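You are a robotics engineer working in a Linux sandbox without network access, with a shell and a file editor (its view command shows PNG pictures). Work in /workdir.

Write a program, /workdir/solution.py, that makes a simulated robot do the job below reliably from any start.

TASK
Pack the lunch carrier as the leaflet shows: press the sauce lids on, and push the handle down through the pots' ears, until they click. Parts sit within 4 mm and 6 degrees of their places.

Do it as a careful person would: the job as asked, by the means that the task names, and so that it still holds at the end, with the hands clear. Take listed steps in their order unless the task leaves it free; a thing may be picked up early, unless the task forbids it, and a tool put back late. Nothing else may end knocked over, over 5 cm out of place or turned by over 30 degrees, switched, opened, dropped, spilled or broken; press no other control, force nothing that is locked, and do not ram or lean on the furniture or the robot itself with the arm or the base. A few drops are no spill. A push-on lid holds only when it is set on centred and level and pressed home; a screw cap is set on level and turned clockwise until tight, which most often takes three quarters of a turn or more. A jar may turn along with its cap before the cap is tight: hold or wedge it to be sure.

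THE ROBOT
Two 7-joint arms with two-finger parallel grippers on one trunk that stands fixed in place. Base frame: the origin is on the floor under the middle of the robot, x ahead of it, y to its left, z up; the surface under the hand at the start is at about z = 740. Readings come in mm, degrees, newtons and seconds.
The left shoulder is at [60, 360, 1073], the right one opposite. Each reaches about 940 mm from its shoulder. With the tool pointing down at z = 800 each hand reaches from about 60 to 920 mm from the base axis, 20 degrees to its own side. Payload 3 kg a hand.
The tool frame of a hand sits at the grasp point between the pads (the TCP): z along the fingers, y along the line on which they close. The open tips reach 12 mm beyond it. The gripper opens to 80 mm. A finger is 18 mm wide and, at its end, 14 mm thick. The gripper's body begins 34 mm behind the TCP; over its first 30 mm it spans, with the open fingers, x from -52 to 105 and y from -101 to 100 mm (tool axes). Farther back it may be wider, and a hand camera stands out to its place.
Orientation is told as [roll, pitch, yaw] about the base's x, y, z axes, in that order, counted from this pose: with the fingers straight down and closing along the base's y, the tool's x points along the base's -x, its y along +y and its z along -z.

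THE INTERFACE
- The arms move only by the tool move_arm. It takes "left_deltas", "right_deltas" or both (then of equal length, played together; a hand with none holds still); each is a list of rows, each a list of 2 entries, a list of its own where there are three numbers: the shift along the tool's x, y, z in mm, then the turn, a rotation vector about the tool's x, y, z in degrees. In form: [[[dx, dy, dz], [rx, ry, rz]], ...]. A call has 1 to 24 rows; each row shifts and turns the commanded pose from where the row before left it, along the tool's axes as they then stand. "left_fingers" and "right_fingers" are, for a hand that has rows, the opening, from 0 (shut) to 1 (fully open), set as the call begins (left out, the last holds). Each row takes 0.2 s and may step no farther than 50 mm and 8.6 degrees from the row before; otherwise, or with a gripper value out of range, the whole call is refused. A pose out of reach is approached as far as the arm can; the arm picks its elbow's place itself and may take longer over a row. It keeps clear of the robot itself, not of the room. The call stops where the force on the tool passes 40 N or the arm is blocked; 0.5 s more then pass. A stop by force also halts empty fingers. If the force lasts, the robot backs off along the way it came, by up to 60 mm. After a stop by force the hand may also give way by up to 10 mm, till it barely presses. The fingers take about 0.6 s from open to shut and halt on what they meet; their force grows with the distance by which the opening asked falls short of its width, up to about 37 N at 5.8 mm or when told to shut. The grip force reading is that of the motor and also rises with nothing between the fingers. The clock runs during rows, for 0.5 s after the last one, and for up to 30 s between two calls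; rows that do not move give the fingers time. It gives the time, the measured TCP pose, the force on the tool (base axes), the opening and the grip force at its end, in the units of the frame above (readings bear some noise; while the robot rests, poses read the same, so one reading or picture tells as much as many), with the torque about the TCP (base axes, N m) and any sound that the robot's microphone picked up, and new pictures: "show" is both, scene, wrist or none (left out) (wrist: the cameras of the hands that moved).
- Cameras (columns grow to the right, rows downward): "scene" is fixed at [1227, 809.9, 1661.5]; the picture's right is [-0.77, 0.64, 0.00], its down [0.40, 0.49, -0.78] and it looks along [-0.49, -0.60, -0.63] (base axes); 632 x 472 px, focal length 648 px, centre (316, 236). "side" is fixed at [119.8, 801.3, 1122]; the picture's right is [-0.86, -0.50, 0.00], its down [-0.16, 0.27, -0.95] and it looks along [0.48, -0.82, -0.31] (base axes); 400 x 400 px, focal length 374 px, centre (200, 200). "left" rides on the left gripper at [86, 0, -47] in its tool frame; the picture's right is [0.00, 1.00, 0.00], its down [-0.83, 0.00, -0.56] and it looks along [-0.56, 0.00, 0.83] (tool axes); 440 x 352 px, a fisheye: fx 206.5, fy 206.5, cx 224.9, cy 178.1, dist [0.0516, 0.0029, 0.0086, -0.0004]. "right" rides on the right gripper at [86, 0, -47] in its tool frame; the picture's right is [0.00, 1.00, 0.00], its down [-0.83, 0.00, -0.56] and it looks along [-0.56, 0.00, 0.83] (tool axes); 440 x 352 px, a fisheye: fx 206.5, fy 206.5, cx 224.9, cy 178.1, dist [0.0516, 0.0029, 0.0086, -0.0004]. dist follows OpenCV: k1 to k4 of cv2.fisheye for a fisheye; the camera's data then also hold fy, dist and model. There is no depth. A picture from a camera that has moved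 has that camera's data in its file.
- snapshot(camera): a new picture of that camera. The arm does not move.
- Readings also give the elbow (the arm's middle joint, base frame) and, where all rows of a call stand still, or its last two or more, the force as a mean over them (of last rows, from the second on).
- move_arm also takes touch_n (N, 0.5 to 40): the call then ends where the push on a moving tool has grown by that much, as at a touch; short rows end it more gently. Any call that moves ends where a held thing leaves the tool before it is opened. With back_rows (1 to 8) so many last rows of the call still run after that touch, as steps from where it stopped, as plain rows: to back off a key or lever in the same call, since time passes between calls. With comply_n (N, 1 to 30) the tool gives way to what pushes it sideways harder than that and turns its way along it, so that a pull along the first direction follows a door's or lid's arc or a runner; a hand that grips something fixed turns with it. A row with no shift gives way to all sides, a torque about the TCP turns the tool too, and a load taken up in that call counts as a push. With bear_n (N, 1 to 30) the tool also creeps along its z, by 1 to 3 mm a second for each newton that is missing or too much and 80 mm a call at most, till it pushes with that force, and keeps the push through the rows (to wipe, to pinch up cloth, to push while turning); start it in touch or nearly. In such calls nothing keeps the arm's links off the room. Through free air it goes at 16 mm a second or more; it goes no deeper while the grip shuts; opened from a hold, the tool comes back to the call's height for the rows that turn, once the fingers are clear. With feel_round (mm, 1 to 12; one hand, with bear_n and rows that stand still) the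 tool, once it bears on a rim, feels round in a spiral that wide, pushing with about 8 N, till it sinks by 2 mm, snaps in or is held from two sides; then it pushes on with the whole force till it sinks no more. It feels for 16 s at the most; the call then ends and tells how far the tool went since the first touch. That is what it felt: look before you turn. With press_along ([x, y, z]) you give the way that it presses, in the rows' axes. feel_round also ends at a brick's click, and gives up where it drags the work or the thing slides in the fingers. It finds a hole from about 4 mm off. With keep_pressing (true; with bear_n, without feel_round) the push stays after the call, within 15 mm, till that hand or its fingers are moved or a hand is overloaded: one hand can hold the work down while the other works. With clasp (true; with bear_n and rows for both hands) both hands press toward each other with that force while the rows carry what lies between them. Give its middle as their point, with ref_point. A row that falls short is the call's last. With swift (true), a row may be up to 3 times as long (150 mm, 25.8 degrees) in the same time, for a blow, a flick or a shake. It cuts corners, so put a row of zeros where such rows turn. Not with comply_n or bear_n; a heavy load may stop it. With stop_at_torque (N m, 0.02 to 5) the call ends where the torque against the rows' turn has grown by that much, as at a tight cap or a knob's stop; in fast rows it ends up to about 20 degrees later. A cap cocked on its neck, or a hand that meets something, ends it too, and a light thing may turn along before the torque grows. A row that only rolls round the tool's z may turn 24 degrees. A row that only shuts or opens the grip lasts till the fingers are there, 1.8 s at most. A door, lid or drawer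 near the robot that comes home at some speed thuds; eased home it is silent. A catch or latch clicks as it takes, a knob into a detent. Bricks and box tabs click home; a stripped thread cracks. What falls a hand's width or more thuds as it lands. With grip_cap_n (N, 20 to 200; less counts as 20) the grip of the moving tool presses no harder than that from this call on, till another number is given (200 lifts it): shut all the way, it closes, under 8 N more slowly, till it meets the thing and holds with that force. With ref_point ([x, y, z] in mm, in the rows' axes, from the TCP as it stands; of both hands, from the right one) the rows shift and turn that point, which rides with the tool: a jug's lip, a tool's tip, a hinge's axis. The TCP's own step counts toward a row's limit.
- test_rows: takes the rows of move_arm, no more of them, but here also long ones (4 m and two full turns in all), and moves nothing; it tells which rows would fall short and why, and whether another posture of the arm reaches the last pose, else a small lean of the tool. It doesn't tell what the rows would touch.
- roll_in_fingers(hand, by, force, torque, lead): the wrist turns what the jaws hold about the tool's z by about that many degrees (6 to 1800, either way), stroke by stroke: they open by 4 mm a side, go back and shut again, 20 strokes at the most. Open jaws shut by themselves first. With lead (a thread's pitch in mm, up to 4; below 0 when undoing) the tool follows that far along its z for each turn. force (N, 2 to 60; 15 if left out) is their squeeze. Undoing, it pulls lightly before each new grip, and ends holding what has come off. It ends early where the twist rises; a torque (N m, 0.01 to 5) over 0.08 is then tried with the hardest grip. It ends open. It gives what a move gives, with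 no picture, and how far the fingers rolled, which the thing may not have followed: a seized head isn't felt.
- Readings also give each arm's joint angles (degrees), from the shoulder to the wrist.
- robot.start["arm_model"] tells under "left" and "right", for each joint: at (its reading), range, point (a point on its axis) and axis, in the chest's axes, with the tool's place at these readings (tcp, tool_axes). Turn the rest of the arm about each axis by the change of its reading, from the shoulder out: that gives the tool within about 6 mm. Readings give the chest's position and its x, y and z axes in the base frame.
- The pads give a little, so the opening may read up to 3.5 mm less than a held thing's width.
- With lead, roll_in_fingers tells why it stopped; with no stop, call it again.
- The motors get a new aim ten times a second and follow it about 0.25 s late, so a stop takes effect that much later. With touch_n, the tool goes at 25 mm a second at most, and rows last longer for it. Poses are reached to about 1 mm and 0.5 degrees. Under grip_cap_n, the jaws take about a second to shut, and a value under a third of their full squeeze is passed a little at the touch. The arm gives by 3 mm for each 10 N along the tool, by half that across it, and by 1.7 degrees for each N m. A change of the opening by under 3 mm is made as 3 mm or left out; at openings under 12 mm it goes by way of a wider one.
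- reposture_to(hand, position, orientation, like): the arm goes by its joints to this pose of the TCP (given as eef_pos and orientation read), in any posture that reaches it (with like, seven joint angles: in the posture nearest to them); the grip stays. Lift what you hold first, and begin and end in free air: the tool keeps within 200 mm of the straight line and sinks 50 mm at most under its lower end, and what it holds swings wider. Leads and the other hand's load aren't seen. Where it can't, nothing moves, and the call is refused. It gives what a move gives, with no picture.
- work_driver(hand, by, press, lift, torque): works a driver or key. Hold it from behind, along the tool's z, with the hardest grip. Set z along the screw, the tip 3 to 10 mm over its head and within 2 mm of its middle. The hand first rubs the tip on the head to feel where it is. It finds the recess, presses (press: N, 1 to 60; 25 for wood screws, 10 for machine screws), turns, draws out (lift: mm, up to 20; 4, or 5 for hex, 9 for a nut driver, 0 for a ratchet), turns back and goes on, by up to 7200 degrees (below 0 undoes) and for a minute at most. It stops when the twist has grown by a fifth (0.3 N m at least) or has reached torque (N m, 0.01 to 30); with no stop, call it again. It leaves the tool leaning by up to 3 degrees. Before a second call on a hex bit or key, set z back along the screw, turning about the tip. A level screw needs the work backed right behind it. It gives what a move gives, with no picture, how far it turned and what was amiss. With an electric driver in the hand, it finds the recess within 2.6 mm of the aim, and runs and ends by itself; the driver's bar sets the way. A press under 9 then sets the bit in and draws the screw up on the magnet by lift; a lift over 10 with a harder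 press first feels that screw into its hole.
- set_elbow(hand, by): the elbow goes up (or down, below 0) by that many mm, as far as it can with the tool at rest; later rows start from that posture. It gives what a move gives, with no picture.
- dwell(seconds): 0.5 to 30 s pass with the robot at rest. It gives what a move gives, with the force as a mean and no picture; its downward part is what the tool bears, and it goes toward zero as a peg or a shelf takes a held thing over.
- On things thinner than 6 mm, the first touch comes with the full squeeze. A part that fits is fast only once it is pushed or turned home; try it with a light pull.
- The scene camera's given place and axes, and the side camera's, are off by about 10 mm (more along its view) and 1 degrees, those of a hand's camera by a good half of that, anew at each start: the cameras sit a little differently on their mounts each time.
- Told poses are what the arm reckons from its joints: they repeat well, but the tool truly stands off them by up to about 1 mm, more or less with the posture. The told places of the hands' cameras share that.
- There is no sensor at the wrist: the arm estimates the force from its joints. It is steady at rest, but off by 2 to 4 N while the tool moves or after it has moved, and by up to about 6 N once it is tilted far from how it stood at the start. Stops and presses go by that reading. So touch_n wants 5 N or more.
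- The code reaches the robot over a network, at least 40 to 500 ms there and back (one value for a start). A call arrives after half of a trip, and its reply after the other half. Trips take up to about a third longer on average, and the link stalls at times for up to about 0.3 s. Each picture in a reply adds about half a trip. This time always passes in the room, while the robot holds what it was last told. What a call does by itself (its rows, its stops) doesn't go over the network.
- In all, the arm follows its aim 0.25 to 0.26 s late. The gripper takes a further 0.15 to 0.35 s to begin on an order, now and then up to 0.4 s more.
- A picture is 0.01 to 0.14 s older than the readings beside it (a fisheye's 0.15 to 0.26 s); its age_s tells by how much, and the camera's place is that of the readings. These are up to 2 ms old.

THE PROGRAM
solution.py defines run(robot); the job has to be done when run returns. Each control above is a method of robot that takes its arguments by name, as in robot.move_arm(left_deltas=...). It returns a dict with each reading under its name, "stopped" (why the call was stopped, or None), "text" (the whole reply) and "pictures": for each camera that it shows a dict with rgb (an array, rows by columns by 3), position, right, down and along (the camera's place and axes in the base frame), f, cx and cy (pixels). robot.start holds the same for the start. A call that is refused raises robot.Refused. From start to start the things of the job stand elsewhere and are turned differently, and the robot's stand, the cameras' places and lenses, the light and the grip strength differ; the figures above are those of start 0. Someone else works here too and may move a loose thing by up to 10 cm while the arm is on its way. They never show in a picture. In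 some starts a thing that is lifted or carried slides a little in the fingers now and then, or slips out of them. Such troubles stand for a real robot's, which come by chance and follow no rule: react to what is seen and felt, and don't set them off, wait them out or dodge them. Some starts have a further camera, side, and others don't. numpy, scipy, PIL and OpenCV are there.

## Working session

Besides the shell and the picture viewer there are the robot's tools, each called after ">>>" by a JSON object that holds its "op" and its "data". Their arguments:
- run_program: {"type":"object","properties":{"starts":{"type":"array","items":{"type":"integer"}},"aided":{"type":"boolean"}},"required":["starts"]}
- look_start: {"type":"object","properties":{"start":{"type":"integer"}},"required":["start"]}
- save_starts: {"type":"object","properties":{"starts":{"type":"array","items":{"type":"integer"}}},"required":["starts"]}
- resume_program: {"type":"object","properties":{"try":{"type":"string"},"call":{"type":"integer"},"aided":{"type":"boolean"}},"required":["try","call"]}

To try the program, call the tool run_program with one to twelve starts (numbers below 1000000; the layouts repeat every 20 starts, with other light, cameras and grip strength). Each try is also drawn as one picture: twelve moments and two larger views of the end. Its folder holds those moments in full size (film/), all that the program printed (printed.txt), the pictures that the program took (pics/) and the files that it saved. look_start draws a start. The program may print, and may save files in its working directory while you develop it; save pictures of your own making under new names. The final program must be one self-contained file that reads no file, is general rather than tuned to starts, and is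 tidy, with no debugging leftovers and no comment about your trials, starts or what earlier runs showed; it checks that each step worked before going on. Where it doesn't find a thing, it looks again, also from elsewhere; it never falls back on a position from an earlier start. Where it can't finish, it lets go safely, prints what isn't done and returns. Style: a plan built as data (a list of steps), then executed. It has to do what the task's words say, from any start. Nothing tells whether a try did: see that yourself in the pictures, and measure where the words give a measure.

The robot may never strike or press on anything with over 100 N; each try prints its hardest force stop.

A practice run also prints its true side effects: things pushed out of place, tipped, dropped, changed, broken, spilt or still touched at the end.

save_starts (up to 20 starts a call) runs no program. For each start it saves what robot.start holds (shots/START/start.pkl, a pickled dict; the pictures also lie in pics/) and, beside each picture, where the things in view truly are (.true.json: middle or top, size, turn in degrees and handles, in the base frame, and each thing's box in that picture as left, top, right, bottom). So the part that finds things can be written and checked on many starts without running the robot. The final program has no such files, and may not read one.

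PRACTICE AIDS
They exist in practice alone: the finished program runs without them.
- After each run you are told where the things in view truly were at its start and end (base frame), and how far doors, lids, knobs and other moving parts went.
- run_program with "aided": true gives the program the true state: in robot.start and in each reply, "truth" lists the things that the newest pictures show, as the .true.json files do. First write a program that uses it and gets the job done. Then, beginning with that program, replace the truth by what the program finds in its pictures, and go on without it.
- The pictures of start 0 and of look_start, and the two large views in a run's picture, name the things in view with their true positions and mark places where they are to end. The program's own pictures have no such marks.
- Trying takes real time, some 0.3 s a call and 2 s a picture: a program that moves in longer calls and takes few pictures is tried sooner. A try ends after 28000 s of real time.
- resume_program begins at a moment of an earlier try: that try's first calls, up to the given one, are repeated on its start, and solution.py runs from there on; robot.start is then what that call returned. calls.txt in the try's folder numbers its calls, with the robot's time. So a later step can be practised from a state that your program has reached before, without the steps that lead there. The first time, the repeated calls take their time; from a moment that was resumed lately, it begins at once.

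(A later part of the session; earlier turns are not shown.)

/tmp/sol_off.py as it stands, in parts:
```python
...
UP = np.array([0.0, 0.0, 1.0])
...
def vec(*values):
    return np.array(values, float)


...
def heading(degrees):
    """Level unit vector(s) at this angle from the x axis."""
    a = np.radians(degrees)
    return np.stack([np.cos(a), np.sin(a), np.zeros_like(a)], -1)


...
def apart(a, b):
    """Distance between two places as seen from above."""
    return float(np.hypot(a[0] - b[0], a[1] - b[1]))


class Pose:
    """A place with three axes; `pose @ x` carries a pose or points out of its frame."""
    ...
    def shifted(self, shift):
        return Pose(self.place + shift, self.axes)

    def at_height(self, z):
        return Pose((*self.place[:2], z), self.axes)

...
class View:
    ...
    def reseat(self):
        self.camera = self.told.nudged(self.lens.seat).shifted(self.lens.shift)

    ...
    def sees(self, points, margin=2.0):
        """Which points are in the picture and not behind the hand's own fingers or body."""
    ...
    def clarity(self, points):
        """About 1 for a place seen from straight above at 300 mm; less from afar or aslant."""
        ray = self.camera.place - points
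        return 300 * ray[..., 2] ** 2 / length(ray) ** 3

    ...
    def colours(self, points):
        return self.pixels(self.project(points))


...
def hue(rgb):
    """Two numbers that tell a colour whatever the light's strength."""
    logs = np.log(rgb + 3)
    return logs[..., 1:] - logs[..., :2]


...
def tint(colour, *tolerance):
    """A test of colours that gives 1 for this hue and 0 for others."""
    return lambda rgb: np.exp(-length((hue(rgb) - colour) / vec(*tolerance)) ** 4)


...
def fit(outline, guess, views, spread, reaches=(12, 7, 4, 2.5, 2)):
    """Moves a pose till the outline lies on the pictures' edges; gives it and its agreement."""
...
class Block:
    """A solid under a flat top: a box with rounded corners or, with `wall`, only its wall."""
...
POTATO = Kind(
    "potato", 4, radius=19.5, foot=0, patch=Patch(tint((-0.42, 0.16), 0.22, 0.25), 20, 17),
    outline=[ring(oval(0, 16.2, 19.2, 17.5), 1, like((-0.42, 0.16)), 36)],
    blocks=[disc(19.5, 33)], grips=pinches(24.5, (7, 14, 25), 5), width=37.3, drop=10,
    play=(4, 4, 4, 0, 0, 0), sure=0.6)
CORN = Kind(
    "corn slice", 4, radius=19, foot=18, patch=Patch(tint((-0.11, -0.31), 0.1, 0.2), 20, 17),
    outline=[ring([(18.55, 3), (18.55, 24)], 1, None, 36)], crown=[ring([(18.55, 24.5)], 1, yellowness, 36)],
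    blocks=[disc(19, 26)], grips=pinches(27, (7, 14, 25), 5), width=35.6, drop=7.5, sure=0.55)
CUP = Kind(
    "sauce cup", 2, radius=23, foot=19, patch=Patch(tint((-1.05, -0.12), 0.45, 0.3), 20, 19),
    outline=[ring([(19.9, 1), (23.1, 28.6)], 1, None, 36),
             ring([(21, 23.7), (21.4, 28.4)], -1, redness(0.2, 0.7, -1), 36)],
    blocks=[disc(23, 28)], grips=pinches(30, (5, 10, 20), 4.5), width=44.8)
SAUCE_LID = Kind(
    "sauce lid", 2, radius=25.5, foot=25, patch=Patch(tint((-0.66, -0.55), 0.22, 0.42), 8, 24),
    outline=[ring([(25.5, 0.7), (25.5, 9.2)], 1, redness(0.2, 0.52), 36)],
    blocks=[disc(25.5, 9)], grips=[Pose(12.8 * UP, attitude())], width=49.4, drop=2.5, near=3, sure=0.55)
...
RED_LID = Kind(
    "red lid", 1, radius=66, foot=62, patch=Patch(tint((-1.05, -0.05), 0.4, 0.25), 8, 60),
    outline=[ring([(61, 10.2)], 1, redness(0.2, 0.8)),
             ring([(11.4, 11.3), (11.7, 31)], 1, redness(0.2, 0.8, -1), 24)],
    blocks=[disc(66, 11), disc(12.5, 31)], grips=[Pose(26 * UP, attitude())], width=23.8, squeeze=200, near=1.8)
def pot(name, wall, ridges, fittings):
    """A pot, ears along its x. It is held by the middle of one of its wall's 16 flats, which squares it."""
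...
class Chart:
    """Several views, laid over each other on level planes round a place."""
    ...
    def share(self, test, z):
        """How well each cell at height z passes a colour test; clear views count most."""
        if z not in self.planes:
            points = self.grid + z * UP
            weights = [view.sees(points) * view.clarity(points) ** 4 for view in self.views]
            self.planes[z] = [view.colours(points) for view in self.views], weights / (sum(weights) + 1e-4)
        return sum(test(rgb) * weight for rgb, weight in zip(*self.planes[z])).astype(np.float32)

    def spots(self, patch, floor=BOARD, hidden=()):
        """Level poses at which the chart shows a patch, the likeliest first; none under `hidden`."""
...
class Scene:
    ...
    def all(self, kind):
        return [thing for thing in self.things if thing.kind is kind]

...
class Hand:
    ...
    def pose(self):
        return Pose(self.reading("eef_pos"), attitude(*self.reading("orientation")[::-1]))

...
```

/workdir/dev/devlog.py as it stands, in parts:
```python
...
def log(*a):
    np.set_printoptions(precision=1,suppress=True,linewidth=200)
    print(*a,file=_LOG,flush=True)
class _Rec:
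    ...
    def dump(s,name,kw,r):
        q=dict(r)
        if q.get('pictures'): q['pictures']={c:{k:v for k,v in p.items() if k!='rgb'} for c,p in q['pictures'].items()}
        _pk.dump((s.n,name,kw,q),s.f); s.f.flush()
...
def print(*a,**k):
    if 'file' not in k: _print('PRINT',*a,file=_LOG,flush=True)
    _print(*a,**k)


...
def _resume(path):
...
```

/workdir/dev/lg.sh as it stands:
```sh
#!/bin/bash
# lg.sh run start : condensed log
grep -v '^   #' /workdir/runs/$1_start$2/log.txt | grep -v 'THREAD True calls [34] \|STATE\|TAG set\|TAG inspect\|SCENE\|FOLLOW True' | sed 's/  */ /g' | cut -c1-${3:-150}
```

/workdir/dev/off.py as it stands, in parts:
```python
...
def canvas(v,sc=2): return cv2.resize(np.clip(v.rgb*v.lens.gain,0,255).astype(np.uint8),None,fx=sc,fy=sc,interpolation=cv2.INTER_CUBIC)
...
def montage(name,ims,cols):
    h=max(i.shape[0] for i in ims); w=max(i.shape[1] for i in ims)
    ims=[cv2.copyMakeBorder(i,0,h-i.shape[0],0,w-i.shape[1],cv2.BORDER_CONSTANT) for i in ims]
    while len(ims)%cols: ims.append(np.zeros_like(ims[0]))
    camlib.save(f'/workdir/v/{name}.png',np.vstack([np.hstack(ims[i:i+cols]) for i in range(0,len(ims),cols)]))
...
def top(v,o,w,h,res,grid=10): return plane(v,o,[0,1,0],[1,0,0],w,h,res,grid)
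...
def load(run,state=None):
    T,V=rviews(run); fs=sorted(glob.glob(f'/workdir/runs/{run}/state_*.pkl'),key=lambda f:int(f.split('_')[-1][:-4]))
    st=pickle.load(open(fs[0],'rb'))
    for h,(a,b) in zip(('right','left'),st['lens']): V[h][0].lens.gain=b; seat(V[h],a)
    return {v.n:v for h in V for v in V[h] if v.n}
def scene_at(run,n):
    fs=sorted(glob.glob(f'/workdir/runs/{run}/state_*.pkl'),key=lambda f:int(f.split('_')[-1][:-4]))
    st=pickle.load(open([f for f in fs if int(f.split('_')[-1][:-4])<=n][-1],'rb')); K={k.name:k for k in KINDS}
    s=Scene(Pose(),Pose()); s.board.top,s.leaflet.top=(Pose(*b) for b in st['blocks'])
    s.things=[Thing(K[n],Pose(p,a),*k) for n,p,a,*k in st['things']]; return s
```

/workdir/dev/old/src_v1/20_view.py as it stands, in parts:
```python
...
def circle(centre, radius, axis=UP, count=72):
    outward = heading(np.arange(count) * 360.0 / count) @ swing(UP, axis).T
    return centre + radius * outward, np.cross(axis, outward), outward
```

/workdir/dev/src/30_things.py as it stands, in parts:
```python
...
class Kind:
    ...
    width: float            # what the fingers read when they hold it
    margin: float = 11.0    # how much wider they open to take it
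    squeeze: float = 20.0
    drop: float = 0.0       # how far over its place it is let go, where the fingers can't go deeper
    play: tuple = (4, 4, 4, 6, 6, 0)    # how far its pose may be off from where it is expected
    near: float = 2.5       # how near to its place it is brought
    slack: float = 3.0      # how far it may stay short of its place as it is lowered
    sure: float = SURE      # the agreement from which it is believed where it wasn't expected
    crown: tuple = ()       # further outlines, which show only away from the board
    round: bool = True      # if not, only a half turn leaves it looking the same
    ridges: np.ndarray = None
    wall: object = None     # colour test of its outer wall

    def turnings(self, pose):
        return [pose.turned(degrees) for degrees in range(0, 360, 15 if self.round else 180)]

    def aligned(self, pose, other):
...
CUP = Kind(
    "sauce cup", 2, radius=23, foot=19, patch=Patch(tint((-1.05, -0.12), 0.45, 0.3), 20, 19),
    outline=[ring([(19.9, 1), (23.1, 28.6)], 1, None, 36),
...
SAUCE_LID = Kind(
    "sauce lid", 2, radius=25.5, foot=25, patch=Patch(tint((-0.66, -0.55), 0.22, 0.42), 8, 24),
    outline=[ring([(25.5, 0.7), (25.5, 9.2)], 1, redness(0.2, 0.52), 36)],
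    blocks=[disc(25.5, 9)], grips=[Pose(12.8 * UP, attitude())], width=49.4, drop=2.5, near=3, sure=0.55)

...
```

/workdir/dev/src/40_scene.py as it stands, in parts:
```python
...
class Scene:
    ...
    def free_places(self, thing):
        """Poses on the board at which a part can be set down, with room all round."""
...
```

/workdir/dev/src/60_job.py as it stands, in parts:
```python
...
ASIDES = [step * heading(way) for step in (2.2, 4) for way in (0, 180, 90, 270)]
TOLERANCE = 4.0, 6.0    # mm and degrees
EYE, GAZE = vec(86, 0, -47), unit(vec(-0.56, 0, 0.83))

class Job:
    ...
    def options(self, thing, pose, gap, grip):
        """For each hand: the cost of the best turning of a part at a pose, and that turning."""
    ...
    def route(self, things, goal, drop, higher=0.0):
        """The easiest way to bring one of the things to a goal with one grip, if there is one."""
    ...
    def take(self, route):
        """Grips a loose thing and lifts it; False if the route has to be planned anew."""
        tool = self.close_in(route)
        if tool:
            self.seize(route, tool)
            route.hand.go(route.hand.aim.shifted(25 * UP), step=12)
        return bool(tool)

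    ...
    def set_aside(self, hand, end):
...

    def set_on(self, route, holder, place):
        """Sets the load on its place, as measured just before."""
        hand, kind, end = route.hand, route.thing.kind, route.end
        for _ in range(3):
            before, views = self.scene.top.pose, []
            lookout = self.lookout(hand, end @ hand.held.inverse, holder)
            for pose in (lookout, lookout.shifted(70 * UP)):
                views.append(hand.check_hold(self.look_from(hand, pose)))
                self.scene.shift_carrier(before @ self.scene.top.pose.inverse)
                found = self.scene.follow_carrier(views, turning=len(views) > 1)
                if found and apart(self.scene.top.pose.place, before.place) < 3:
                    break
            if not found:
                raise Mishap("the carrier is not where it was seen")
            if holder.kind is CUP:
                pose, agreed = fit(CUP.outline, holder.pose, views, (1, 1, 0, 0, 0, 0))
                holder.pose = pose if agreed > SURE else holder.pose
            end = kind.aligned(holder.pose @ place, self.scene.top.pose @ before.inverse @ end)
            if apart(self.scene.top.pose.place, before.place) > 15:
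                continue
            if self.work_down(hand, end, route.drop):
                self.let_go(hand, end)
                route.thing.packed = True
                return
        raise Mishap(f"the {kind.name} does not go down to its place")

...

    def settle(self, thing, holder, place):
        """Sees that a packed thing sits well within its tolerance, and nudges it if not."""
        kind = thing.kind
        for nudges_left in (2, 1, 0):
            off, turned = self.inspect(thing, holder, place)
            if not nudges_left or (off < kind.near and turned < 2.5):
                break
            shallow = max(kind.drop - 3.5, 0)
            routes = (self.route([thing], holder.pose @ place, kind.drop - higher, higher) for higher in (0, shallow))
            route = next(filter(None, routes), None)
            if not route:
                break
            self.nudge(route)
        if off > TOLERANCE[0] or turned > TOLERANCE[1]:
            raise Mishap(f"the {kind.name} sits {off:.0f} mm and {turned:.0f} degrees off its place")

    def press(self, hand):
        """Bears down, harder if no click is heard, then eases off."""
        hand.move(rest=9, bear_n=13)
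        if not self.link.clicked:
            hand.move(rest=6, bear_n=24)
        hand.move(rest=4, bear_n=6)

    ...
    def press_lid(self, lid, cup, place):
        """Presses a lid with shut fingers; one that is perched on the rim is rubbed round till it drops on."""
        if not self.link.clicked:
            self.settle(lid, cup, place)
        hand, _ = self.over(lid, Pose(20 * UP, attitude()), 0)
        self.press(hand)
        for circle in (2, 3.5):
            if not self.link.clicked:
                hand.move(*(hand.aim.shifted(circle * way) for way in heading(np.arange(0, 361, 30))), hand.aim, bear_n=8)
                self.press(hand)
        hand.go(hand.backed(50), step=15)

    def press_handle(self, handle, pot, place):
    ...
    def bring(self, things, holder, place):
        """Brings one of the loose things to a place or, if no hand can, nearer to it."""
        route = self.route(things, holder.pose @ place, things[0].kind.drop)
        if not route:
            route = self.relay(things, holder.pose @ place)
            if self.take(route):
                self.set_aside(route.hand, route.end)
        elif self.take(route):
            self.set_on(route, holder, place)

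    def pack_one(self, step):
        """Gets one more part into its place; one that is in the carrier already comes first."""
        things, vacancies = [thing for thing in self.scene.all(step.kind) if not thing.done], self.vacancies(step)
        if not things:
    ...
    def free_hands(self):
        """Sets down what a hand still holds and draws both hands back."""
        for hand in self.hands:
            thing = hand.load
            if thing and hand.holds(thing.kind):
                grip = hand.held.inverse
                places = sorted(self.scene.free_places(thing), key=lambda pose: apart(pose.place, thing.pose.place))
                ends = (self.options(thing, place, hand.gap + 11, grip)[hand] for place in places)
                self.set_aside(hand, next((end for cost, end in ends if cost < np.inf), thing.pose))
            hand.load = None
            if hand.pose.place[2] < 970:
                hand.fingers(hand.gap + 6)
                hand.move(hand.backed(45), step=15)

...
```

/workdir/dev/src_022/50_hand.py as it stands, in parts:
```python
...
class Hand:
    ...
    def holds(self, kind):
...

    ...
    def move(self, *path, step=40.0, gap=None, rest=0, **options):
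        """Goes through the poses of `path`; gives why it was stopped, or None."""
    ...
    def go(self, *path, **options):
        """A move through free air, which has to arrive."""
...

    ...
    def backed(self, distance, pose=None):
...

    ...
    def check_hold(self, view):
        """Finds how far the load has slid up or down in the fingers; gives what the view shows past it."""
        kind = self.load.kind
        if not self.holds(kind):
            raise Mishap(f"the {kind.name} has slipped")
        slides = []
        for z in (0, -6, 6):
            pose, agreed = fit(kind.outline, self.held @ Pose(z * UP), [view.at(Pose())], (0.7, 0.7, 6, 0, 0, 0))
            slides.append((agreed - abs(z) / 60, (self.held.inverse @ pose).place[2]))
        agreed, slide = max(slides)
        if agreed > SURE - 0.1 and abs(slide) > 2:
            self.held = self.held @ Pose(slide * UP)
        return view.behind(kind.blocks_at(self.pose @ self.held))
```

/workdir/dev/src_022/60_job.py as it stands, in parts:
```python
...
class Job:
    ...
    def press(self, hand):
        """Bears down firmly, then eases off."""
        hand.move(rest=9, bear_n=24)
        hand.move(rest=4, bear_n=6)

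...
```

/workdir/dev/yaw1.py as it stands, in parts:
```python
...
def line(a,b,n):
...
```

```bash
cd /workdir/dev; ./lg.sh 023 407 170 | sed -n '/TAG take.*yellow/,/TAG take.*green/p'; for s in 400 402 405 407 409 410 412 413 414 416 417 418; do echo "== $s: $(grep -h '^PRESS' /workdir/runs/023_start$s/log.txt | awk '{printf "%s%s ", substr($2,1,1), $4}') nudges $(grep -c NUDGED /workdir/runs/023_start$s/log.txt) $(grep -h 'heard: snap' /workdir/runs/023_start$s/log.txt | sed "s/.*{\(.*\)}.*/\1/" | cut -c1-20| tr '\n' ' ') $(grep -h THREAD /workdir/runs/023_start$s/log.txt | grep -v 'True calls [34] ' | cut -c1-22 | tr '\n' ';')"; done
```

```text
TAG take right cost 6 yellow pot[681.6 125.7 748.2]y90.0t0.2 pick [628.5 90.2 790.3]rpy[ 0. -0. 124.] put [587. -85.6 834.9]rpy[ 0. -0. 124.]
PRINT the yellow pot onto the blue one: the yellow pot is not where it was seen
TAG survey yellow pot
TAG take left cost 4 yellow pot[608. 184. 748.3]y-90.0t0.1 pick [554.8 219.6 790.4]rpy[ -0. -0. -124.] put [586.8 -14.3 834.9]rpy[ -0. -0. -124.]
TOOK True yellow pot[608.6 184.1 748.2]y90.0t0.3 | true-est [-0.6 -0.2 24.8] tilt 0 yaw 0.0
HOLD yellow pot slide 0.0 agree 0.60 used False | true-est [-1.1 -0.1 0.4] tilt 0 yaw -0.2
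LOWER short 0.2 end [639.5 -49.7 792.8]y90.0t0.1 is [640.1 -50.2 793.3]y90.1t0.2
CHECK yellow pot err [ 0.5 -0.1 0. ]y0.3t0.0 agree 0.94 shift [ 1.3 -0.5] | true-est [-0.7 0.2 0.2] tilt 0 yaw -0.2
TAG take right cost 29 corn slice[ 460.3 -306.5 748. ]y-0.0t0.0 pick [ 456. -309. 775.]rpy[ 0. -7. 30.] put [616.1 -26.9 824.4]rpy[ 0. -7. 135.]
TOOK True corn slice[ 460.2 -306.3 748.1]y30.0t0.0 | true-est [-0.2 0.3 24.9] tilt 0
HOLD corn slice slide 8.9 agree 0.71 used True | true-est [-0.2 0.4 -9. ] tilt 0
LOWER short 5.4 end [612.3 -23.8 797.4]y135.2t0.1 is [612.5 -23.3 810.3]y135.1t0.2
THREAD False calls 19 is [615.2 -21.2 810.5]y135.1t0.1
HOLD corn slice slide 2.1 agree 0.60 used True | true-est [ -0.4 0.1 -11.1] tilt 0
LOWER short 7.5 end [613.2 -23.5 797.4]y135.2t0.1 is [613.2 -23.5 812.3]y135.6t0.2
THREAD False calls 19 is [616.2 -20.2 812.5]y135.1t0.1
HOLD corn slice slide 0.0 agree 0.57 used False | true-est [ -1. -0.2 -10.8] tilt 1
LOWER short 7.7 end [613.3 -23.3 797.4]y135.2t0.1 is [612.9 -23.4 812.6]y135.6t0.4
THREAD False calls 19 is [616.3 -20.8 812.5]y135.1t0.2
PRINT a corn slice into each quarter of the yellow pot: the corn slice does not go down to its place
TAG aside [ 645. -248. 748.]y45.0t0.0
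LOWER short 11.3 end [ 645. -248. 748.]y45.0t0.0 is [ 645.8 -247.7 759.3]y45.5t0.5
TAG survey corn slice
TAG take right cost 30 corn slice[ 560.3 -243.9 748. ]y0.0t0.0 pick [ 556.7 -247.4 775. ]rpy[-0. -7. 45.] put [617.4 -25.7 824.4]rpy[ 0. -7. 134.]
TOOK True corn slice[ 560.4 -243.3 748.1]y45.0t0.0 | true-est [-0.4 -0.7 24.9] tilt 0
HOLD corn slice slide 0.0 agree 0.52 used False | true-est [ 0.1 -1. 0. ] tilt 0
LOWER short 0.3 end [613.7 -22.8 797.4]y134.5t0.1 is [613.6 -22.9 805.2]y134.4t0.1
CHECK corn slice err [-1.1 0.1 -0. ]y0.0t0.0 agree 0.90 shift [ 1.3 -0.2] | true-est [-0.1 -0.8 0.6] tilt 0
TAG take right cost 32 corn slice[ 461.9 -144.2 747.8]y-0.0t0.0 pick [ 459.4 -148.5 774.8]rpy[ 0. -7. 60.] put [664.7 -26.3 824.3]rpy[ 0. -7. 44.]
TOOK True corn slice[ 462.3 -144.2 748.1]y60.0t0.0 | true-est [-0.3 0.2 23.9] tilt 0
HOLD corn slice slide 0.0 agree 0.67 used False | true-est [-0.2 0.2 0.4] tilt 0
LOWER short -0.2 end [668.3 -22.4 797.3]y44.3t0.1 is [669.1 -22.3 804.6]y44.1t0.1
CHECK corn slice err [ 0.4 -1.4 0. ]y0.0t0.0 agree 0.90 shift [ 1.1 -0.3] | true-est [0.1 0. 0.7] tilt 0
TAG take right cost 35 corn slice[ 560.4 -174.9 748. ]y-0.0t0.0 pick [ 563.9 -171.4 775. ]rpy[-0. 7. 45.] put [617. -72.9 824.3]rpy[ 0. 7. 45.]
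TOOK True corn slice[ 560.2 -174.9 748. ]y45.0t0.0 | true-est [-0.2 -0.1 25. ] tilt 0
HOLD corn slice slide 0.0 agree 0.76 used False | true-est [-0. -0.4 0. ] tilt 0
LOWER short -0.0 end [614.1 -75.8 797.3]y45.0t0.1 is [614.1 -75.4 804.8]y44.8t0.2
CHECK corn slice err [ 1.2 -0.3 -0. ]y0.0t0.0 agree 0.91 shift [ 1.1 -0.5] | true-est [ 0.1 -1.1 0.7] tilt 0
TAG take right cost 38 corn slice[ 645.8 -247.5 748. ]y-0.0t0.0 pick [ 644.5 -242.7 775. ]rpy[ 0. 7. 105.] put [664.1 -72.8 824.2]rpy[ 0. 7. 135.]
TOOK True corn slice[ 645.4 -248.1 748.1]y105.0t0.0 | true-est [-1.4 0.1 24.9] tilt 0
HOLD corn slice slide 9.5 agree 0.72 used True | true-est [-0.6 -0.2 -9.3] tilt 0
LOWER short 5.7 end [667.4 -76.8 797.2]y134.7t0.1 is [667.3 -76.1 810.5]y135.0t0.1
THREAD False calls 19 is [670.2 -74.2 810.6]y134.7t0.2
HOLD corn slice slide 2.1 agree 0.69 used True | true-est [ -0.8 0.7 -11.3] tilt 0
LOWER short 7.7 end [667.4 -76.9 797.2]y134.7t0.1 is [667.4 -77.2 812.4]y134.6t0.3
THREAD False calls 19 is [670.3 -74.2 812.8]y134.6t0.2
HOLD corn slice slide 0.0 agree 0.62 used False | true-est [ -0.8 -0.2 -12.1] tilt 0
LOWER short 8.0 end [667.6 -76.6 797.2]y134.7t0.1 is [667.8 -76.9 812.8]y134.8t0.1
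THREAD False calls 19 is [671.1 -73.4 812.5]y135.0t0.3
PRINT a corn slice into each quarter of the yellow pot: the corn slice does not go down to its place
TAG aside [ 645. -248. 748.]y105.0t0.0
LOWER short 11.8 end [ 645. -248. 748.]y105.0t0.0 is [ 644. -247.9 759.8]y104.7t0.1
TAG survey corn slice
TAG take right cost 39 corn slice[ 643.4 -248.2 747.9]y-0.0t0.0 pick [ 642.1 -243.4 774.9]rpy[ -0. 7. 105.] put [664.4 -72.5 824.2]rpy[ 0. 7. 135.]
TOOK True corn slice[ 643.5 -247.7 748.1]y105.0t0.0 | true-est [-0.5 0.8 25.9] tilt 0
HOLD corn slice slide 0.0 agree 0.64 used False | true-est [-1. -0.4 -0. ] tilt 0
LOWER short 0.4 end [667.8 -76.7 797.2]y134.7t0.1 is [667.7 -76.7 805.1]y134.8t0.3
CHECK corn slice err [ 0. 1.2 -0. ]y0.0t0.0 agree 0.89 shift [ 1.4 -0.5] | true-est [-0.3 -0.8 0.8] tilt 0
TAG take right cost 3 green pot[473.1 105.8 747.7]y80.2t0.3 pick [414.6 79.6 789.6]rpy[ -0. -0. 114.] put [588.3 -84.1 879.9]rpy[ 0. -0. 123.]
== 400: T887.2 T887.1 F947.3 T946.1  nudges 0 'bear_n': 24 'bear_n': 24 'bear_n': 24  
== 402: T886.9  nudges 0 'bear_n': 24  THREAD True calls 5 is;
== 405: F891.7 F891.5 T887.1 T887.2 T944.8  nudges 0 'bear_n': 24 'bear_n': 24 'bear_n': 24  
== 407: T886.8 T886.9 T945.1  nudges 0 'bear_n': 24 'bear_n': 24 'bear_n': 24  THREAD False calls 19 ;THREAD False calls 19 ;THREAD False calls 19 ;THREAD False calls 19 ;THREAD False calls 19 ;THREAD False calls 19 ;
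== 409: T887.3 T887.0 F944.9 F944.7 F944.8 T945.1  nudges 2 'bear_n': 24 'bear_n': 24 'bear_n': 24  THREAD True calls 8 is;
== 410: T887.7 T887.7 T945.6  nudges 2 'bear_n': 24 'bear_n': 24 'bear_n': 24  
== 412: T887.2 T887.0 T945.4  nudges 0 'bear_n': 24 'bear_n': 24 'bear_n': 24  
== 413: T886.8 T886.9 T946.0  nudges 1 'bear_n': 24 'bear_n': 24 'bear_n': 24  THREAD True calls 8 is;
== 414: T886.6 T886.8 T943.7  nudges 0 'bear_n': 24 'bear_n': 24 'bear_n': 24  
== 416: F891.1 F891.1 T886.9 T887.4 F946.9 T947.5  nudges 2 'bear_n': 24 'bear_n': 24    #493 r t1124 n3    
== 417: T887.5 T887.2 T945.4  nudges 0 'bear_n': 24 'bear_n': 24 'bear_n': 24  
== 418: T887.1 T887.2 T945.1  nudges 0 'bear_n': 24 'bear_n': 24 'bear_n': 24  
```

```bash
cd /workdir/dev; cat > x_402.py <<'E'
from off import *
run='023_start402'; V=load(run); sc=scene_at(run,280)
print([n for n in V if n>270 and n<312])
for v in V.values(): v.lens.shift=vec(-1.6,.6,0); v.reseat()
views=[V[307],V[309]]; pot=sc.top.pose; kind=SAUCE_LID
done=[Block(t.pose.shifted(50*UP),radius=kind.radius) for t in sc.all(kind) if t.done]
ch=Chart(views,pot.place,(90,90))
ims=[canvas(V[n]) for n in (274,280,289,307)]
for spot in ch.spots(kind.patch,pot.place[2]+15,done):
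    print(spot.place,[(np.round(f[0].place,1),round(f[1],2)) for f in [fit(kind.outline,spot.at_height(pot.place[2]+z),views,kind.play) for z in (4.5,14,23,32)]])
sh=ch.share(kind.patch.test,pot.place[2]+23); print(sh.max())
ims.append(cv2.resize(np.dstack([sh*255]*3).astype(np.uint8),(700,700),interpolation=0))
ims.append(top(views[0],pot.place+23*UP,180,180,.26,0))
montage('a',[cv2.resize(i,None,fx=.6,fy=.6) for i in ims],3)
E
python3 x_402.py; cat > x_hold.py <<'E'
import re,glob,numpy as np
D={}
for f in sorted(glob.glob('/workdir/runs/0[12][237]_*/log.txt')):
    first=False
    for l in open(f):
        if l.startswith('TOOK'): first=True
        m=re.match(r'HOLD ([a-z ]+) slide (\S+) agree (\S+) used (\w+) \| true-est \[([^\]]*)\] tilt (\d+)',l)
        if m and first:
            first=False; e=np.array(m.group(5).split(),float); s=float(m.group(2))
            D.setdefault(m.group(1),[]).append((f[-11:-8],s,round(s+e[2],1),float(m.group(3)),int(m.group(6)),round(float(np.hypot(*e[:2])),1)))
for k,R in D.items(): print(k,len(R),[r for r in R if abs(r[1])>0 or abs(r[2])>2.5 or (3<r[4]<30)])
E
python3 x_hold.py
```

```text
[294, 296, 298, 272, 274, 280, 289, 301, 303, 305, 307, 309]
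0.99795014
potato 143 [('204', 0.0, np.float64(-0.1), 0.87, 4, 0.6), ('207', 2.0, np.float64(0.5), 0.67, 2, 2.4), ('416', 3.6, np.float64(1.4), 0.63, 86, 1.4), ('418', 2.4, np.float64(1.7), 0.89, 130, 0.9)]
yellow pot 36 [('301', 2.1, np.float64(0.6), 0.52, 0, 1.1)]
corn slice 146 [('200', 4.9, np.float64(0.2), 0.62, 0, 0.7), ('202', 2.0, np.float64(0.5), 0.56, 0, 1.2), ('218', 2.2, np.float64(-0.3), 0.5, 0, 0.6), ('301', 3.6, np.float64(-0.3), 0.56, 0, 1.7), ('303', 2.0, np.float64(0.0), 0.45, 0, 0.4), ('304', 2.1, np.float64(-0.3), 0.57, 0, 0.9), ('311', 2.8, np.float64(0.7), 0.5, 0, 0.9), ('313', 4.5, np.float64(0.0), 0.67, 0, 0.5), ('315', 5.1, np.float64(0.0), 0.49, 0, 0.2), ('402', 5.1, np.float64(0.0), 0.64, 0, 0.5), ('405', 6.1, np.float64(0.8), 0.57, 1, 0.4), ('407', 8.9, np.float64(-0.1), 0.71, 0, 0.4), ('407', 9.5, np.float64(0.2), 0.72, 0, 0.6), ('410', 2.2, np.float64(0.2), 0.59, 0, 0.4), ('412', 2.1, np.float64(0.3), 0.6, 0, 0.6)]
green pot 36 []
sauce cup 78 [('409', -3.1, np.float64(-0.3), 0.58, 4, 0.8)]
sauce lid 74 [('207', -5.0, np.float64(-3.6), 0.55, 1, 0.5), ('209', 0.0, np.float64(3.4), 0.5, 5, 0.8), ('215', -2.5, np.float64(0.7), 0.41, 0, 1.2), ('216', 3.7, np.float64(2.1), 0.42, 4, 1.4), ('216', 2.0, np.float64(2.1), 0.37, 3, 0.9), ('301', 0.0, np.float64(1.8), 0.61, 4, 1.0), ('301', 0.0, np.float64(3.3), 0.73, 1, 1.2), ('302', 0.0, np.float64(1.3), 0.55, 5, 0.4), ('314', 0.0, np.float64(3.1), 0.28, 9, 1.8), ('315', 0.0, np.float64(3.0), 0.52, 2, 0.6), ('319', 0.0, np.float64(3.9), 0.4, 4, 0.8), ('402', 4.4, np.float64(3.0), 0.43, 7, 2.4), ('409', 0.0, np.float64(2.8), 0.51, 3, 0.2), ('416', -3.3, np.float64(-2.6), 0.59, 0, 1.2), ('416', 0.0, np.float64(2.3), 0.32, 4, 1.7)]
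red lid 34 []
```

View /workdir/v/a.png

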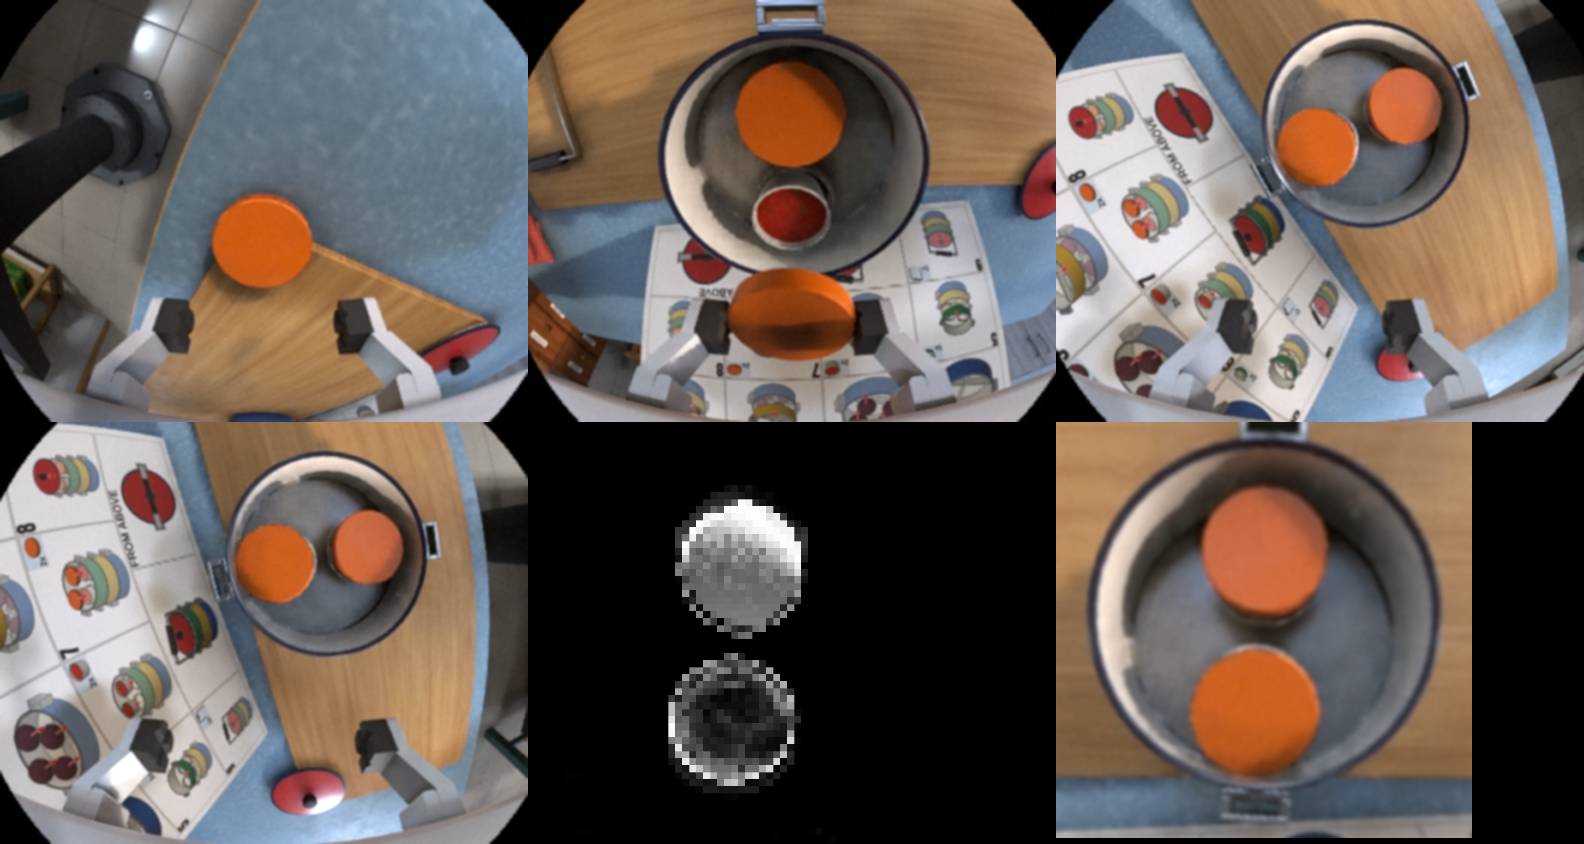

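```bash
cd /workdir/dev; cat > x_hue.py <<'E'
from off import *
NM={RED_LID:('red',10,45),POTATO:('potato',30,7),CORN:('corn',25.5,12),CUP:('chilli',23,12),SAUCE_LID:('cup lid',9,16)}
S={k.name:[] for k in NM}
for run in sorted(glob.glob(f'/workdir/runs/{sys.argv[1]}*')):
    V=load(run.split('/')[-1])
    for n,v in V.items():
        if v.tag.startswith('set'): continue
        for k,(nm,h,r) in NM.items():
            for t in v.truth or []:
                if nm in t['name'] and (t['centre'][2]<770 or k is SAUCE_LID and 'red' not in v.tag and 'handle' not in v.tag):
                    c=vec(*t['centre'][:2],t['centre'][2]-t['size'][2]/2+h); pts=c+r*heading(np.arange(0,360,45))
                    if v.clarity(c)>.55 and v.sees(pts,6).all():
                        rgb=v.colours(pts[None])[0]; S[k.name].append([*np.median(hue(rgb),0),np.median(k.patch.test(rgb)),int(run[-3:])])
pickle.dump(S,open(f'/tmp/hue{sys.argv[1]}.pkl','wb'))
E
(python3 x_hue.py 022 & (python3 x_hue.py 023; python3 x_hue.py 017); wait); python3 - <<'E'
import pickle,numpy as np,cv2
np.set_printoptions(precision=2,suppress=True,linewidth=200)
S=[pickle.load(open(f'/tmp/hue{a}.pkl','rb')) for a in ('017','022','023')]
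im=np.full((800,800,3),255,np.uint8); P=lambda a,b:(int(640+a*320),int(200-b*260))
for g in np.arange(-2,1,.25): cv2.line(im,P(g,-3),P(g,1),(220,220,220)); cv2.line(im,P(-2,g),P(1,g),(220,220,220)); cv2.putText(im,str(g),P(g,.7),0,.35,0); cv2.putText(im,str(g),P(-2,g),0,.35,0)
for k,c in zip(S[0],[(0,0,200),(160,0,160),(0,160,160),(200,100,0),(0,130,255)]):
    A=np.array(sum([s[k] for s in S],[])); print(k,len(A),'h0',np.percentile(A[:,0],[.5,5,50,95,99.5]),'h1',np.percentile(A[:,1],[.5,5,50,95,99.5]),'pass',np.percentile(A[:,2],[.5,2,5,20,50]))
    for a in A: cv2.circle(im,P(*a[:2]),1,c,-1)
for c,t,col in [((-.66,-.55),(.22,.42),(0,130,255)),((-1.05,-.12),(.45,.3),(200,100,0)),((-.11,-.31),(.1,.2),(0,160,160)),((-.42,.16),(.22,.25),(160,0,160)),((-1.05,-.05),(.4,.25),(0,0,200)),((-.27,-.35),(.13,.22),(0,0,0)),((-.3,-1.3),(.25,.6),(0,200,0))]:
    cv2.ellipse(im,P(*c),(int(t[0]*320),int(t[1]*260)),0,0,360,col)
cv2.imwrite('/workdir/v/a.png',im)
E
```

```text
red lid 138 h0 [-1.17 -1.13 -1.07 -0.99 -0.93] h1 [-0.12 -0.1  -0.05 -0.01  0.  ] pass [0.96 0.98 0.98 0.99 1.  ]
potato 3302 h0 [-1.24 -1.08 -0.36  0.02  0.07] h1 [-1.13 -0.59  0.01  0.16  0.18] pass [0. 0. 0. 0. 0.]
corn slice 1366 h0 [-0.17 -0.15 -0.12 -0.09 -0.08] h1 [-0.43 -0.41 -0.34 -0.26 -0.24] pass [0.63 0.76 0.86 0.97 0.99]
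sauce cup 585 h0 [-1.31 -1.25 -1.11 -0.85 -0.37] h1 [-0.49 -0.38 -0.22 -0.04  0.08] pass [0.   0.13 0.36 0.7  0.95]
sauce lid 842 h0 [-0.78 -0.75 -0.66 -0.52 -0.37] h1 [-1.21 -1.02 -0.67 -0.31 -0.12] pass [0.   0.01 0.09 0.48 0.95]
```

View /workdir/v/a.png

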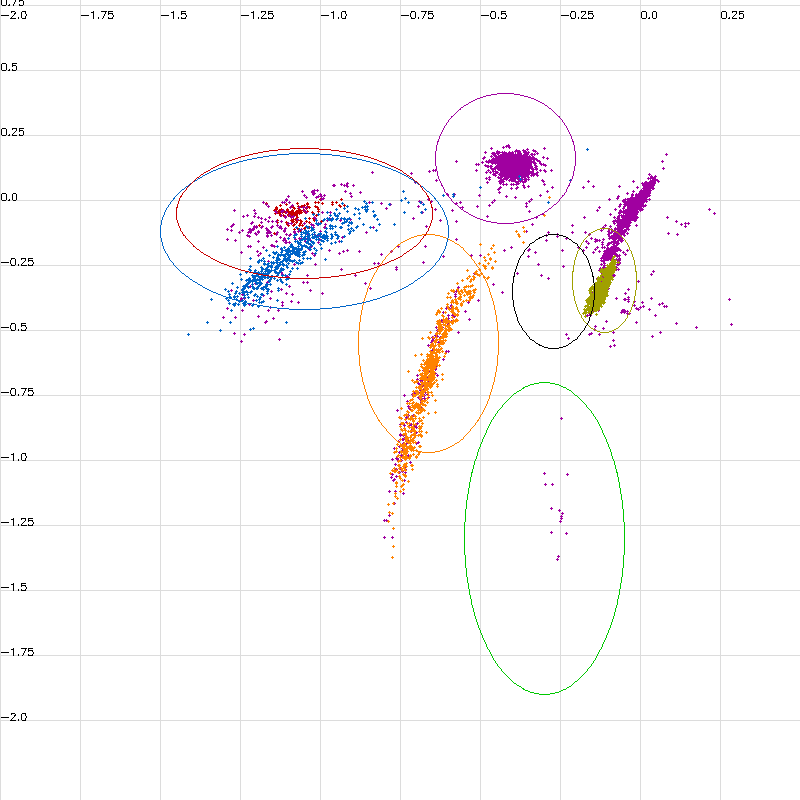

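```bash
cd /workdir/dev; cp -r src src_023; python3 - <<'E'
def sub(p,a,b):
    s=open(p).read(); assert s.count(a)==1,(p,a,s.count(a)); open(p,'w').write(s.replace(a,b))
J,S,T,H='src/60_job.py','src/40_scene.py','src/30_things.py','src/50_hand.py'
sub(J,'''        """Bears down, harder if no click is heard, then eases off."""
        hand.move(rest=9, bear_n=13)
        if not self.link.clicked:
            hand.move(rest=6, bear_n=24)
''','''        """Bears down firmly, then eases off."""
        hand.move(rest=9, bear_n=24)
''')
sub(T,"tint((-1.05, -0.12), 0.45, 0.3)","tint((-1.1, -0.2), 0.42, 0.4)")
sub(T,"tint((-0.66, -0.55), 0.22, 0.42)","tint((-0.68, -0.75), 0.24, 0.72)")
sub(T,"near=3, sure=0.55)","near=3, sure=0.55, askew=3)")
sub(T,"    crown: tuple = () ","    askew: float = np.inf   # the tilt from which it is laid flat and gripped anew before it is set on\n    crown: tuple = () ")
sub(H,"has slid up or down in the fingers","has slid down in the fingers")
sub(H,"for z in (0, -6, 6):","for z in (0, -6):")
sub(H,"slides.append((agreed - abs(z) / 60,","slides.append((agreed + z / 60,")
sub(H,"and abs(slide) > 2:","and slide < -2:")
sub(J,'''    def set_on(self, route''','''    def put_back(self, hand):
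        """Sets the load down on the nearest free place."""
        thing, grip = hand.load, hand.held.inverse
        places = sorted(self.scene.free_places(thing), key=lambda pose: apart(pose.place, thing.pose.place))
        ends = (self.options(thing, place, hand.gap + 11, grip)[hand] for place in places)
        self.set_aside(hand, next((end for cost, end in ends if cost < np.inf), thing.pose))

    def set_on(self, route''')
sub(J,'''            thing = hand.load
            if thing and hand.holds(thing.kind):
                grip = hand.held.inverse
                places = sorted(self.scene.free_places(thing), key=lambda pose: apart(pose.place, thing.pose.place))
                ends = (self.options(thing, place, hand.gap + 11, grip)[hand] for place in places)
                self.set_aside(hand, next((end for cost, end in ends if cost < np.inf), thing.pose))
''','''            if hand.load and hand.holds(hand.load.kind):
                self.put_back(hand)
''')
sub(J,'''        elif self.take(route):
            self.set_on(route, holder, place)
''','''        elif self.take(route):
            if route.thing.pose.tilt > route.thing.kind.askew:
                self.put_back(route.hand)
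            else:
                self.set_on(route, holder, place)
''')
sub(J,"def settle(self, thing, holder, place):","def settle(self, thing, holder, place, tolerance=4.0):")
sub(J,"if off > TOLERANCE[0] or turned > TOLERANCE[1]:","if off > tolerance or turned > 6:")
sub(J,"TOLERANCE = 4.0, 6.0    # mm and degrees\n","")
sub(J,'''one that is perched on the rim is rubbed round till it drops on."""
        if not self.link.clicked:
            self.settle(lid, cup, place)
''','''one that is perched on the rim is rubbed round the cup's middle till it drops on."""
        if not self.link.clicked:
            self.settle(lid, cup, place, tolerance=9)
''')
sub(J,'''                hand.move(*(hand.aim.shifted(circle * way) for way in heading(np.arange(0, 361, 30))), hand.aim, bear_n=8)
''','''                middle = Pose(cup.pose.place, hand.aim.axes).at_height(hand.aim.place[2])
                hand.move(*(middle.shifted(circle * way) for way in heading(np.arange(0, 361, 30))), middle, step=4, bear_n=8)
''')
sub(J,'''        hand.go(hand.backed(50), step=15)
''','''        lid.pose = cup.pose @ place if self.link.clicked else lid.pose
        hand.go(hand.backed(50), step=15)
''')
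E
ls /workdir/runs/023_start402/ | grep state | tr '\n' ' '; python3 x_402.py; cat > /tmp/res.py <<'E'
_resume('/workdir/runs/023_start402/state_270.pkl')
_b=Job.begin
def _b2(s):
    _b(s); lid=[t for t in s.scene.all(SAUCE_LID) if not t.done][0]; lid.packed=True; lid.pose=Pose((713,-50.9,867.6))
Job.begin=_b2
E
./mk.sh devlog.py /tmp/res.py; sed -n 286,290p /workdir/runs/023_start402/calls.txt | cut -c1-150
```

```text
state_109.pkl state_126.pkl state_143.pkl state_160.pkl state_177.pkl state_194.pkl state_211.pkl state_230.pkl state_247.pkl state_270.pkl state_38.pkl state_56.pkl state_73.pkl state_90.pkl [294, 296, 298, 272, 274, 280, 289, 301, 303, 305, 307, 309]
[718.27 -50.06 853.17] [(array([716.1, -51.3, 863. ]), np.float64(0.74)), (array([715.4, -51.1, 864.9]), np.float64(0.87)), (array([715.2, -51.1, 865.6]), np.float64(0.89)), (array([715.1, -51. , 866.1]), np.float64(0.88))]
0.9994373
286 593.7 s move_arm
287 595.8 s move_arm
288 599.2 s move_arm
289 600.1 s move_arm
290 602.4 s move_arm
```

>>> {"op": "resume_program", "data": {"try": "023_start402", "call": 287, "aided": true}}

```text
start 402: the program ran to its end; ended at 745 s after 66 calls; force stops 0; side effects: none; picture: runs/024_start402/film.png
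truly, at the start (base frame, mm): blue carrier pot middle [678.0, -46.0, 773.0], turned 178.0 degrees; yellow carrier pot middle [682.0, 124.0, 773.0], turned -90.0 degrees; green carrier pot middle [521.0, 124.0, 773.0], turned -90.0 degrees; red carrier lid middle [752.0, 321.0, 763.0], turned 107.0 degrees; boiled potato middle [536.0, -274.0, 764.0], turned 166.0 degrees; corn cob slice middle [647.0, -204.0, 761.0], turned 160.0 degrees; boiled potato middle [717.0, -244.0, 764.0], turned -40.0 degrees; corn cob slice middle [633.0, -279.0, 761.0], turned 178.0 degrees; boiled potato middle [528.0, -55.0, 764.0], turned -2.0 degrees; corn cob slice middle [481.0, -219.0, 761.0], turned 91.0 degrees; boiled potato middle [818.0, -301.0, 756.0], turned -87.0 degrees; corn cob slice middle [763.0, -373.0, 759.0], turned 21.0 degrees; chilli sauce cup middle [560.0, 334.0, 762.0], turned -90.0 degrees; chilli sauce cup middle [549.0, 268.0, 762.0], turned 86.0 degrees; sauce cup lid middle [456.0, 371.0, 751.0], turned 2.0 degrees; sauce cup lid middle [464.0, 243.0, 752.0], turned -178.0 degrees
truly, at the end (base frame, mm): blue carrier pot middle [680.0, -46.0, 773.0], turned 177.0 degrees; yellow carrier pot middle [681.0, -47.0, 818.0], turned 177.0 degrees; green carrier pot middle [680.0, -48.0, 863.0], turned 177.0 degrees; red carrier lid middle [681.0, -50.0, 898.0], turned 74.0 degrees; boiled potato middle [710.0, -20.0, 769.0], turned 118.0 degrees; corn cob slice middle [709.0, -22.0, 811.0], turned 158.0 degrees; boiled potato middle [655.0, -19.0, 769.0], turned 78.0 degrees; corn cob slice middle [655.0, -19.0, 811.0], turned -140.0 degrees; boiled potato middle [706.0, -74.0, 769.0], turned 11.0 degrees; corn cob slice middle [706.0, -75.0, 811.0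], turned 133.0 degrees; boiled potato middle [652.0, -73.0, 769.0], turned 46.0 degrees; corn cob slice middle [652.0, -71.0, 811.0], turned -89.0 degrees; chilli sauce cup middle [711.0, -50.0, 857.0], turned 177.0 degrees; chilli sauce cup middle [651.0, -48.0, 857.0], turned 127.0 degrees; sauce cup lid middle [711.0, -50.0, 870.0], turned 39.0 degrees; sauce cup lid middle [651.0, -48.0, 870.0], turned -94.0 degrees
The lunch carrier is packed.
```

```bash
cd /workdir/dev; grep -v "'show'" /workdir/runs/024_start402/log.txt | cut -c1-170 | sed -n '1,24p'; ./lg.sh 024 402 | tail -14;  grep FOLLOW /workdir/runs/024_start402/log.txt
```

```text
STATE 0
TAG inspect sauce lid
   #1 l t599 n13   [746.1, 7.5, 966.6] [0.0, 17.9, 60.0] F [0.0, 0.0, 1.5] g 53.9 0.1
FOLLOW True green pot[679.5 -47.6 838.2]y-2.7t0.1 moved [ 0.2 -0.5] 0.3 agree 0.80 | true-est [-0.5  0.6 -0.2] tilt 0 yaw -0.3
CHECK sauce lid err [-5.4  0.3  0. ]y0.0t0.1 agree 0.81 shift [-1.6  0.5] | true-est [0.4 0.1 1.9] tilt 11
   #3 l t604 n13  {'fingers': 0.0} [715.5, -51.6, 932.2] [0.1, -0.2, 0.2] F [1.2, -0.5, 1.7] g 0.0 24.7
   #4 l t606 n6   [715.8, -50.8, 895.7] [0.1, -0.2, 0.3] F [-1.9, 0.4, 2.9] g 0.0 24.4
TAG press
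   #5 l t608 n9  {'bear_n': 24} [716.6, -51.8, 891.5] [-0.2, -0.5, 0.2] F [-4.1, 1.8, 24.5] g 0.0 25.0
   #6 l t610 n4  {'bear_n': 6} [716.4, -51.2, 892.0] [0.2, 0.0, 0.2] F [0.3, 0.1, 5.7] g 0.0 25.2
PRESS False z 892.0
   #7 l t614 n15  {'bear_n': 8} [709.8, -50.2, 891.7] [0.2, -0.1, 0.3] F [0.8, -0.5, 7.6] g 0.0 25.0
TAG press
   #8 l t616 n9  {'bear_n': 24} [710.1, -51.0, 890.9] [-0.1, -0.3, 0.2] F [-1.3, 1.2, 23.9] g 0.0 24.2
   #9 l t618 n4  {'bear_n': 6} [710.0, -50.5, 891.9] [0.2, -0.1, 0.3] F [1.6, -1.5, 6.8] g 0.0 24.6
PRESS False z 891.9
   #10 l t621 n14  {'bear_n': 8} [709.7, -50.2, 888.3] [0.2, -0.1, 0.2] F [-0.5, -0.4, 7.9] g 0.0 24.5
TAG press
   #11 l t624 n9  {'bear_n': 24} [710.4, -51.0, 886.8] [0.0, -0.5, 0.2] F [-2.7, 0.9, 22.6] g 0.0 24.8 heard: snap
   #12 l t625 n4  {'bear_n': 6} [709.2, -50.0, 887.2] [0.2, 0.0, 0.2] F [-1.2, -1.5, 5.3] g 0.0 24.7
PRESS True z 887.2
   #13 l t627 n7   [709.7, -49.7, 935.8] [0.3, 0.0, 0.2] F [-1.2, -0.3, 2.5] g 0.0 24.5
STATE 13
TAG take left cost 11 red lid[751.8 319.4 747.7]y-0.0t0.2 pick [751.8 319.3 773.7]rpy[  0.  -0. -45.] put [679.1 -47.8 909.2]rpy[ -0.   0. -78.]
TAG take right cost 26 handle[ 678.7 -381.6 756. ]y90.3t90.0 pick [ 656.3 -309.2 764.5]rpy[-0. 35. 0.] put [607.9 -54.3 922.7]rpy[ 0. -55. 87.]
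TOOK True handle[ 678.8 -385.9 756. ]y90.1t90.0
HOLD handle slide 0.0 agree 0.54 used False
LOWER short -1.2 end [679.3 -49. 944.6]y177.3t0.1 is [679.4 -49.8 943.7]y177.1t0.1
TAG press
PRESS False z 945.5
TAG press
PRESS False z 945.6
TAG press
PRESS False z 945.6
TAG press
PRESS True z 945.8
PRINT The lunch carrier is packed.
cpu 2.0
FOLLOW True green pot[679.5 -47.6 838.2]y-2.7t0.1 moved [ 0.2 -0.5] 0.3 agree 0.80 | true-est [-0.5  0.6 -0.2] tilt 0 yaw -0.3
FOLLOW True green pot[680.6 -49.4 838.2]y-2.7t0.1 moved [ 1.5 -1.8] 0.0 agree 0.63 | true-est [-0.6  1.4 -0.2] tilt 0 yaw -1.3
FOLLOW True red lid[679.3 -50.  883.2]y-77.8t0.1 moved [-1.5  0.3] 0.0 agree 0.65 | true-est [ 1.6  1.  -0.7] tilt 0
```

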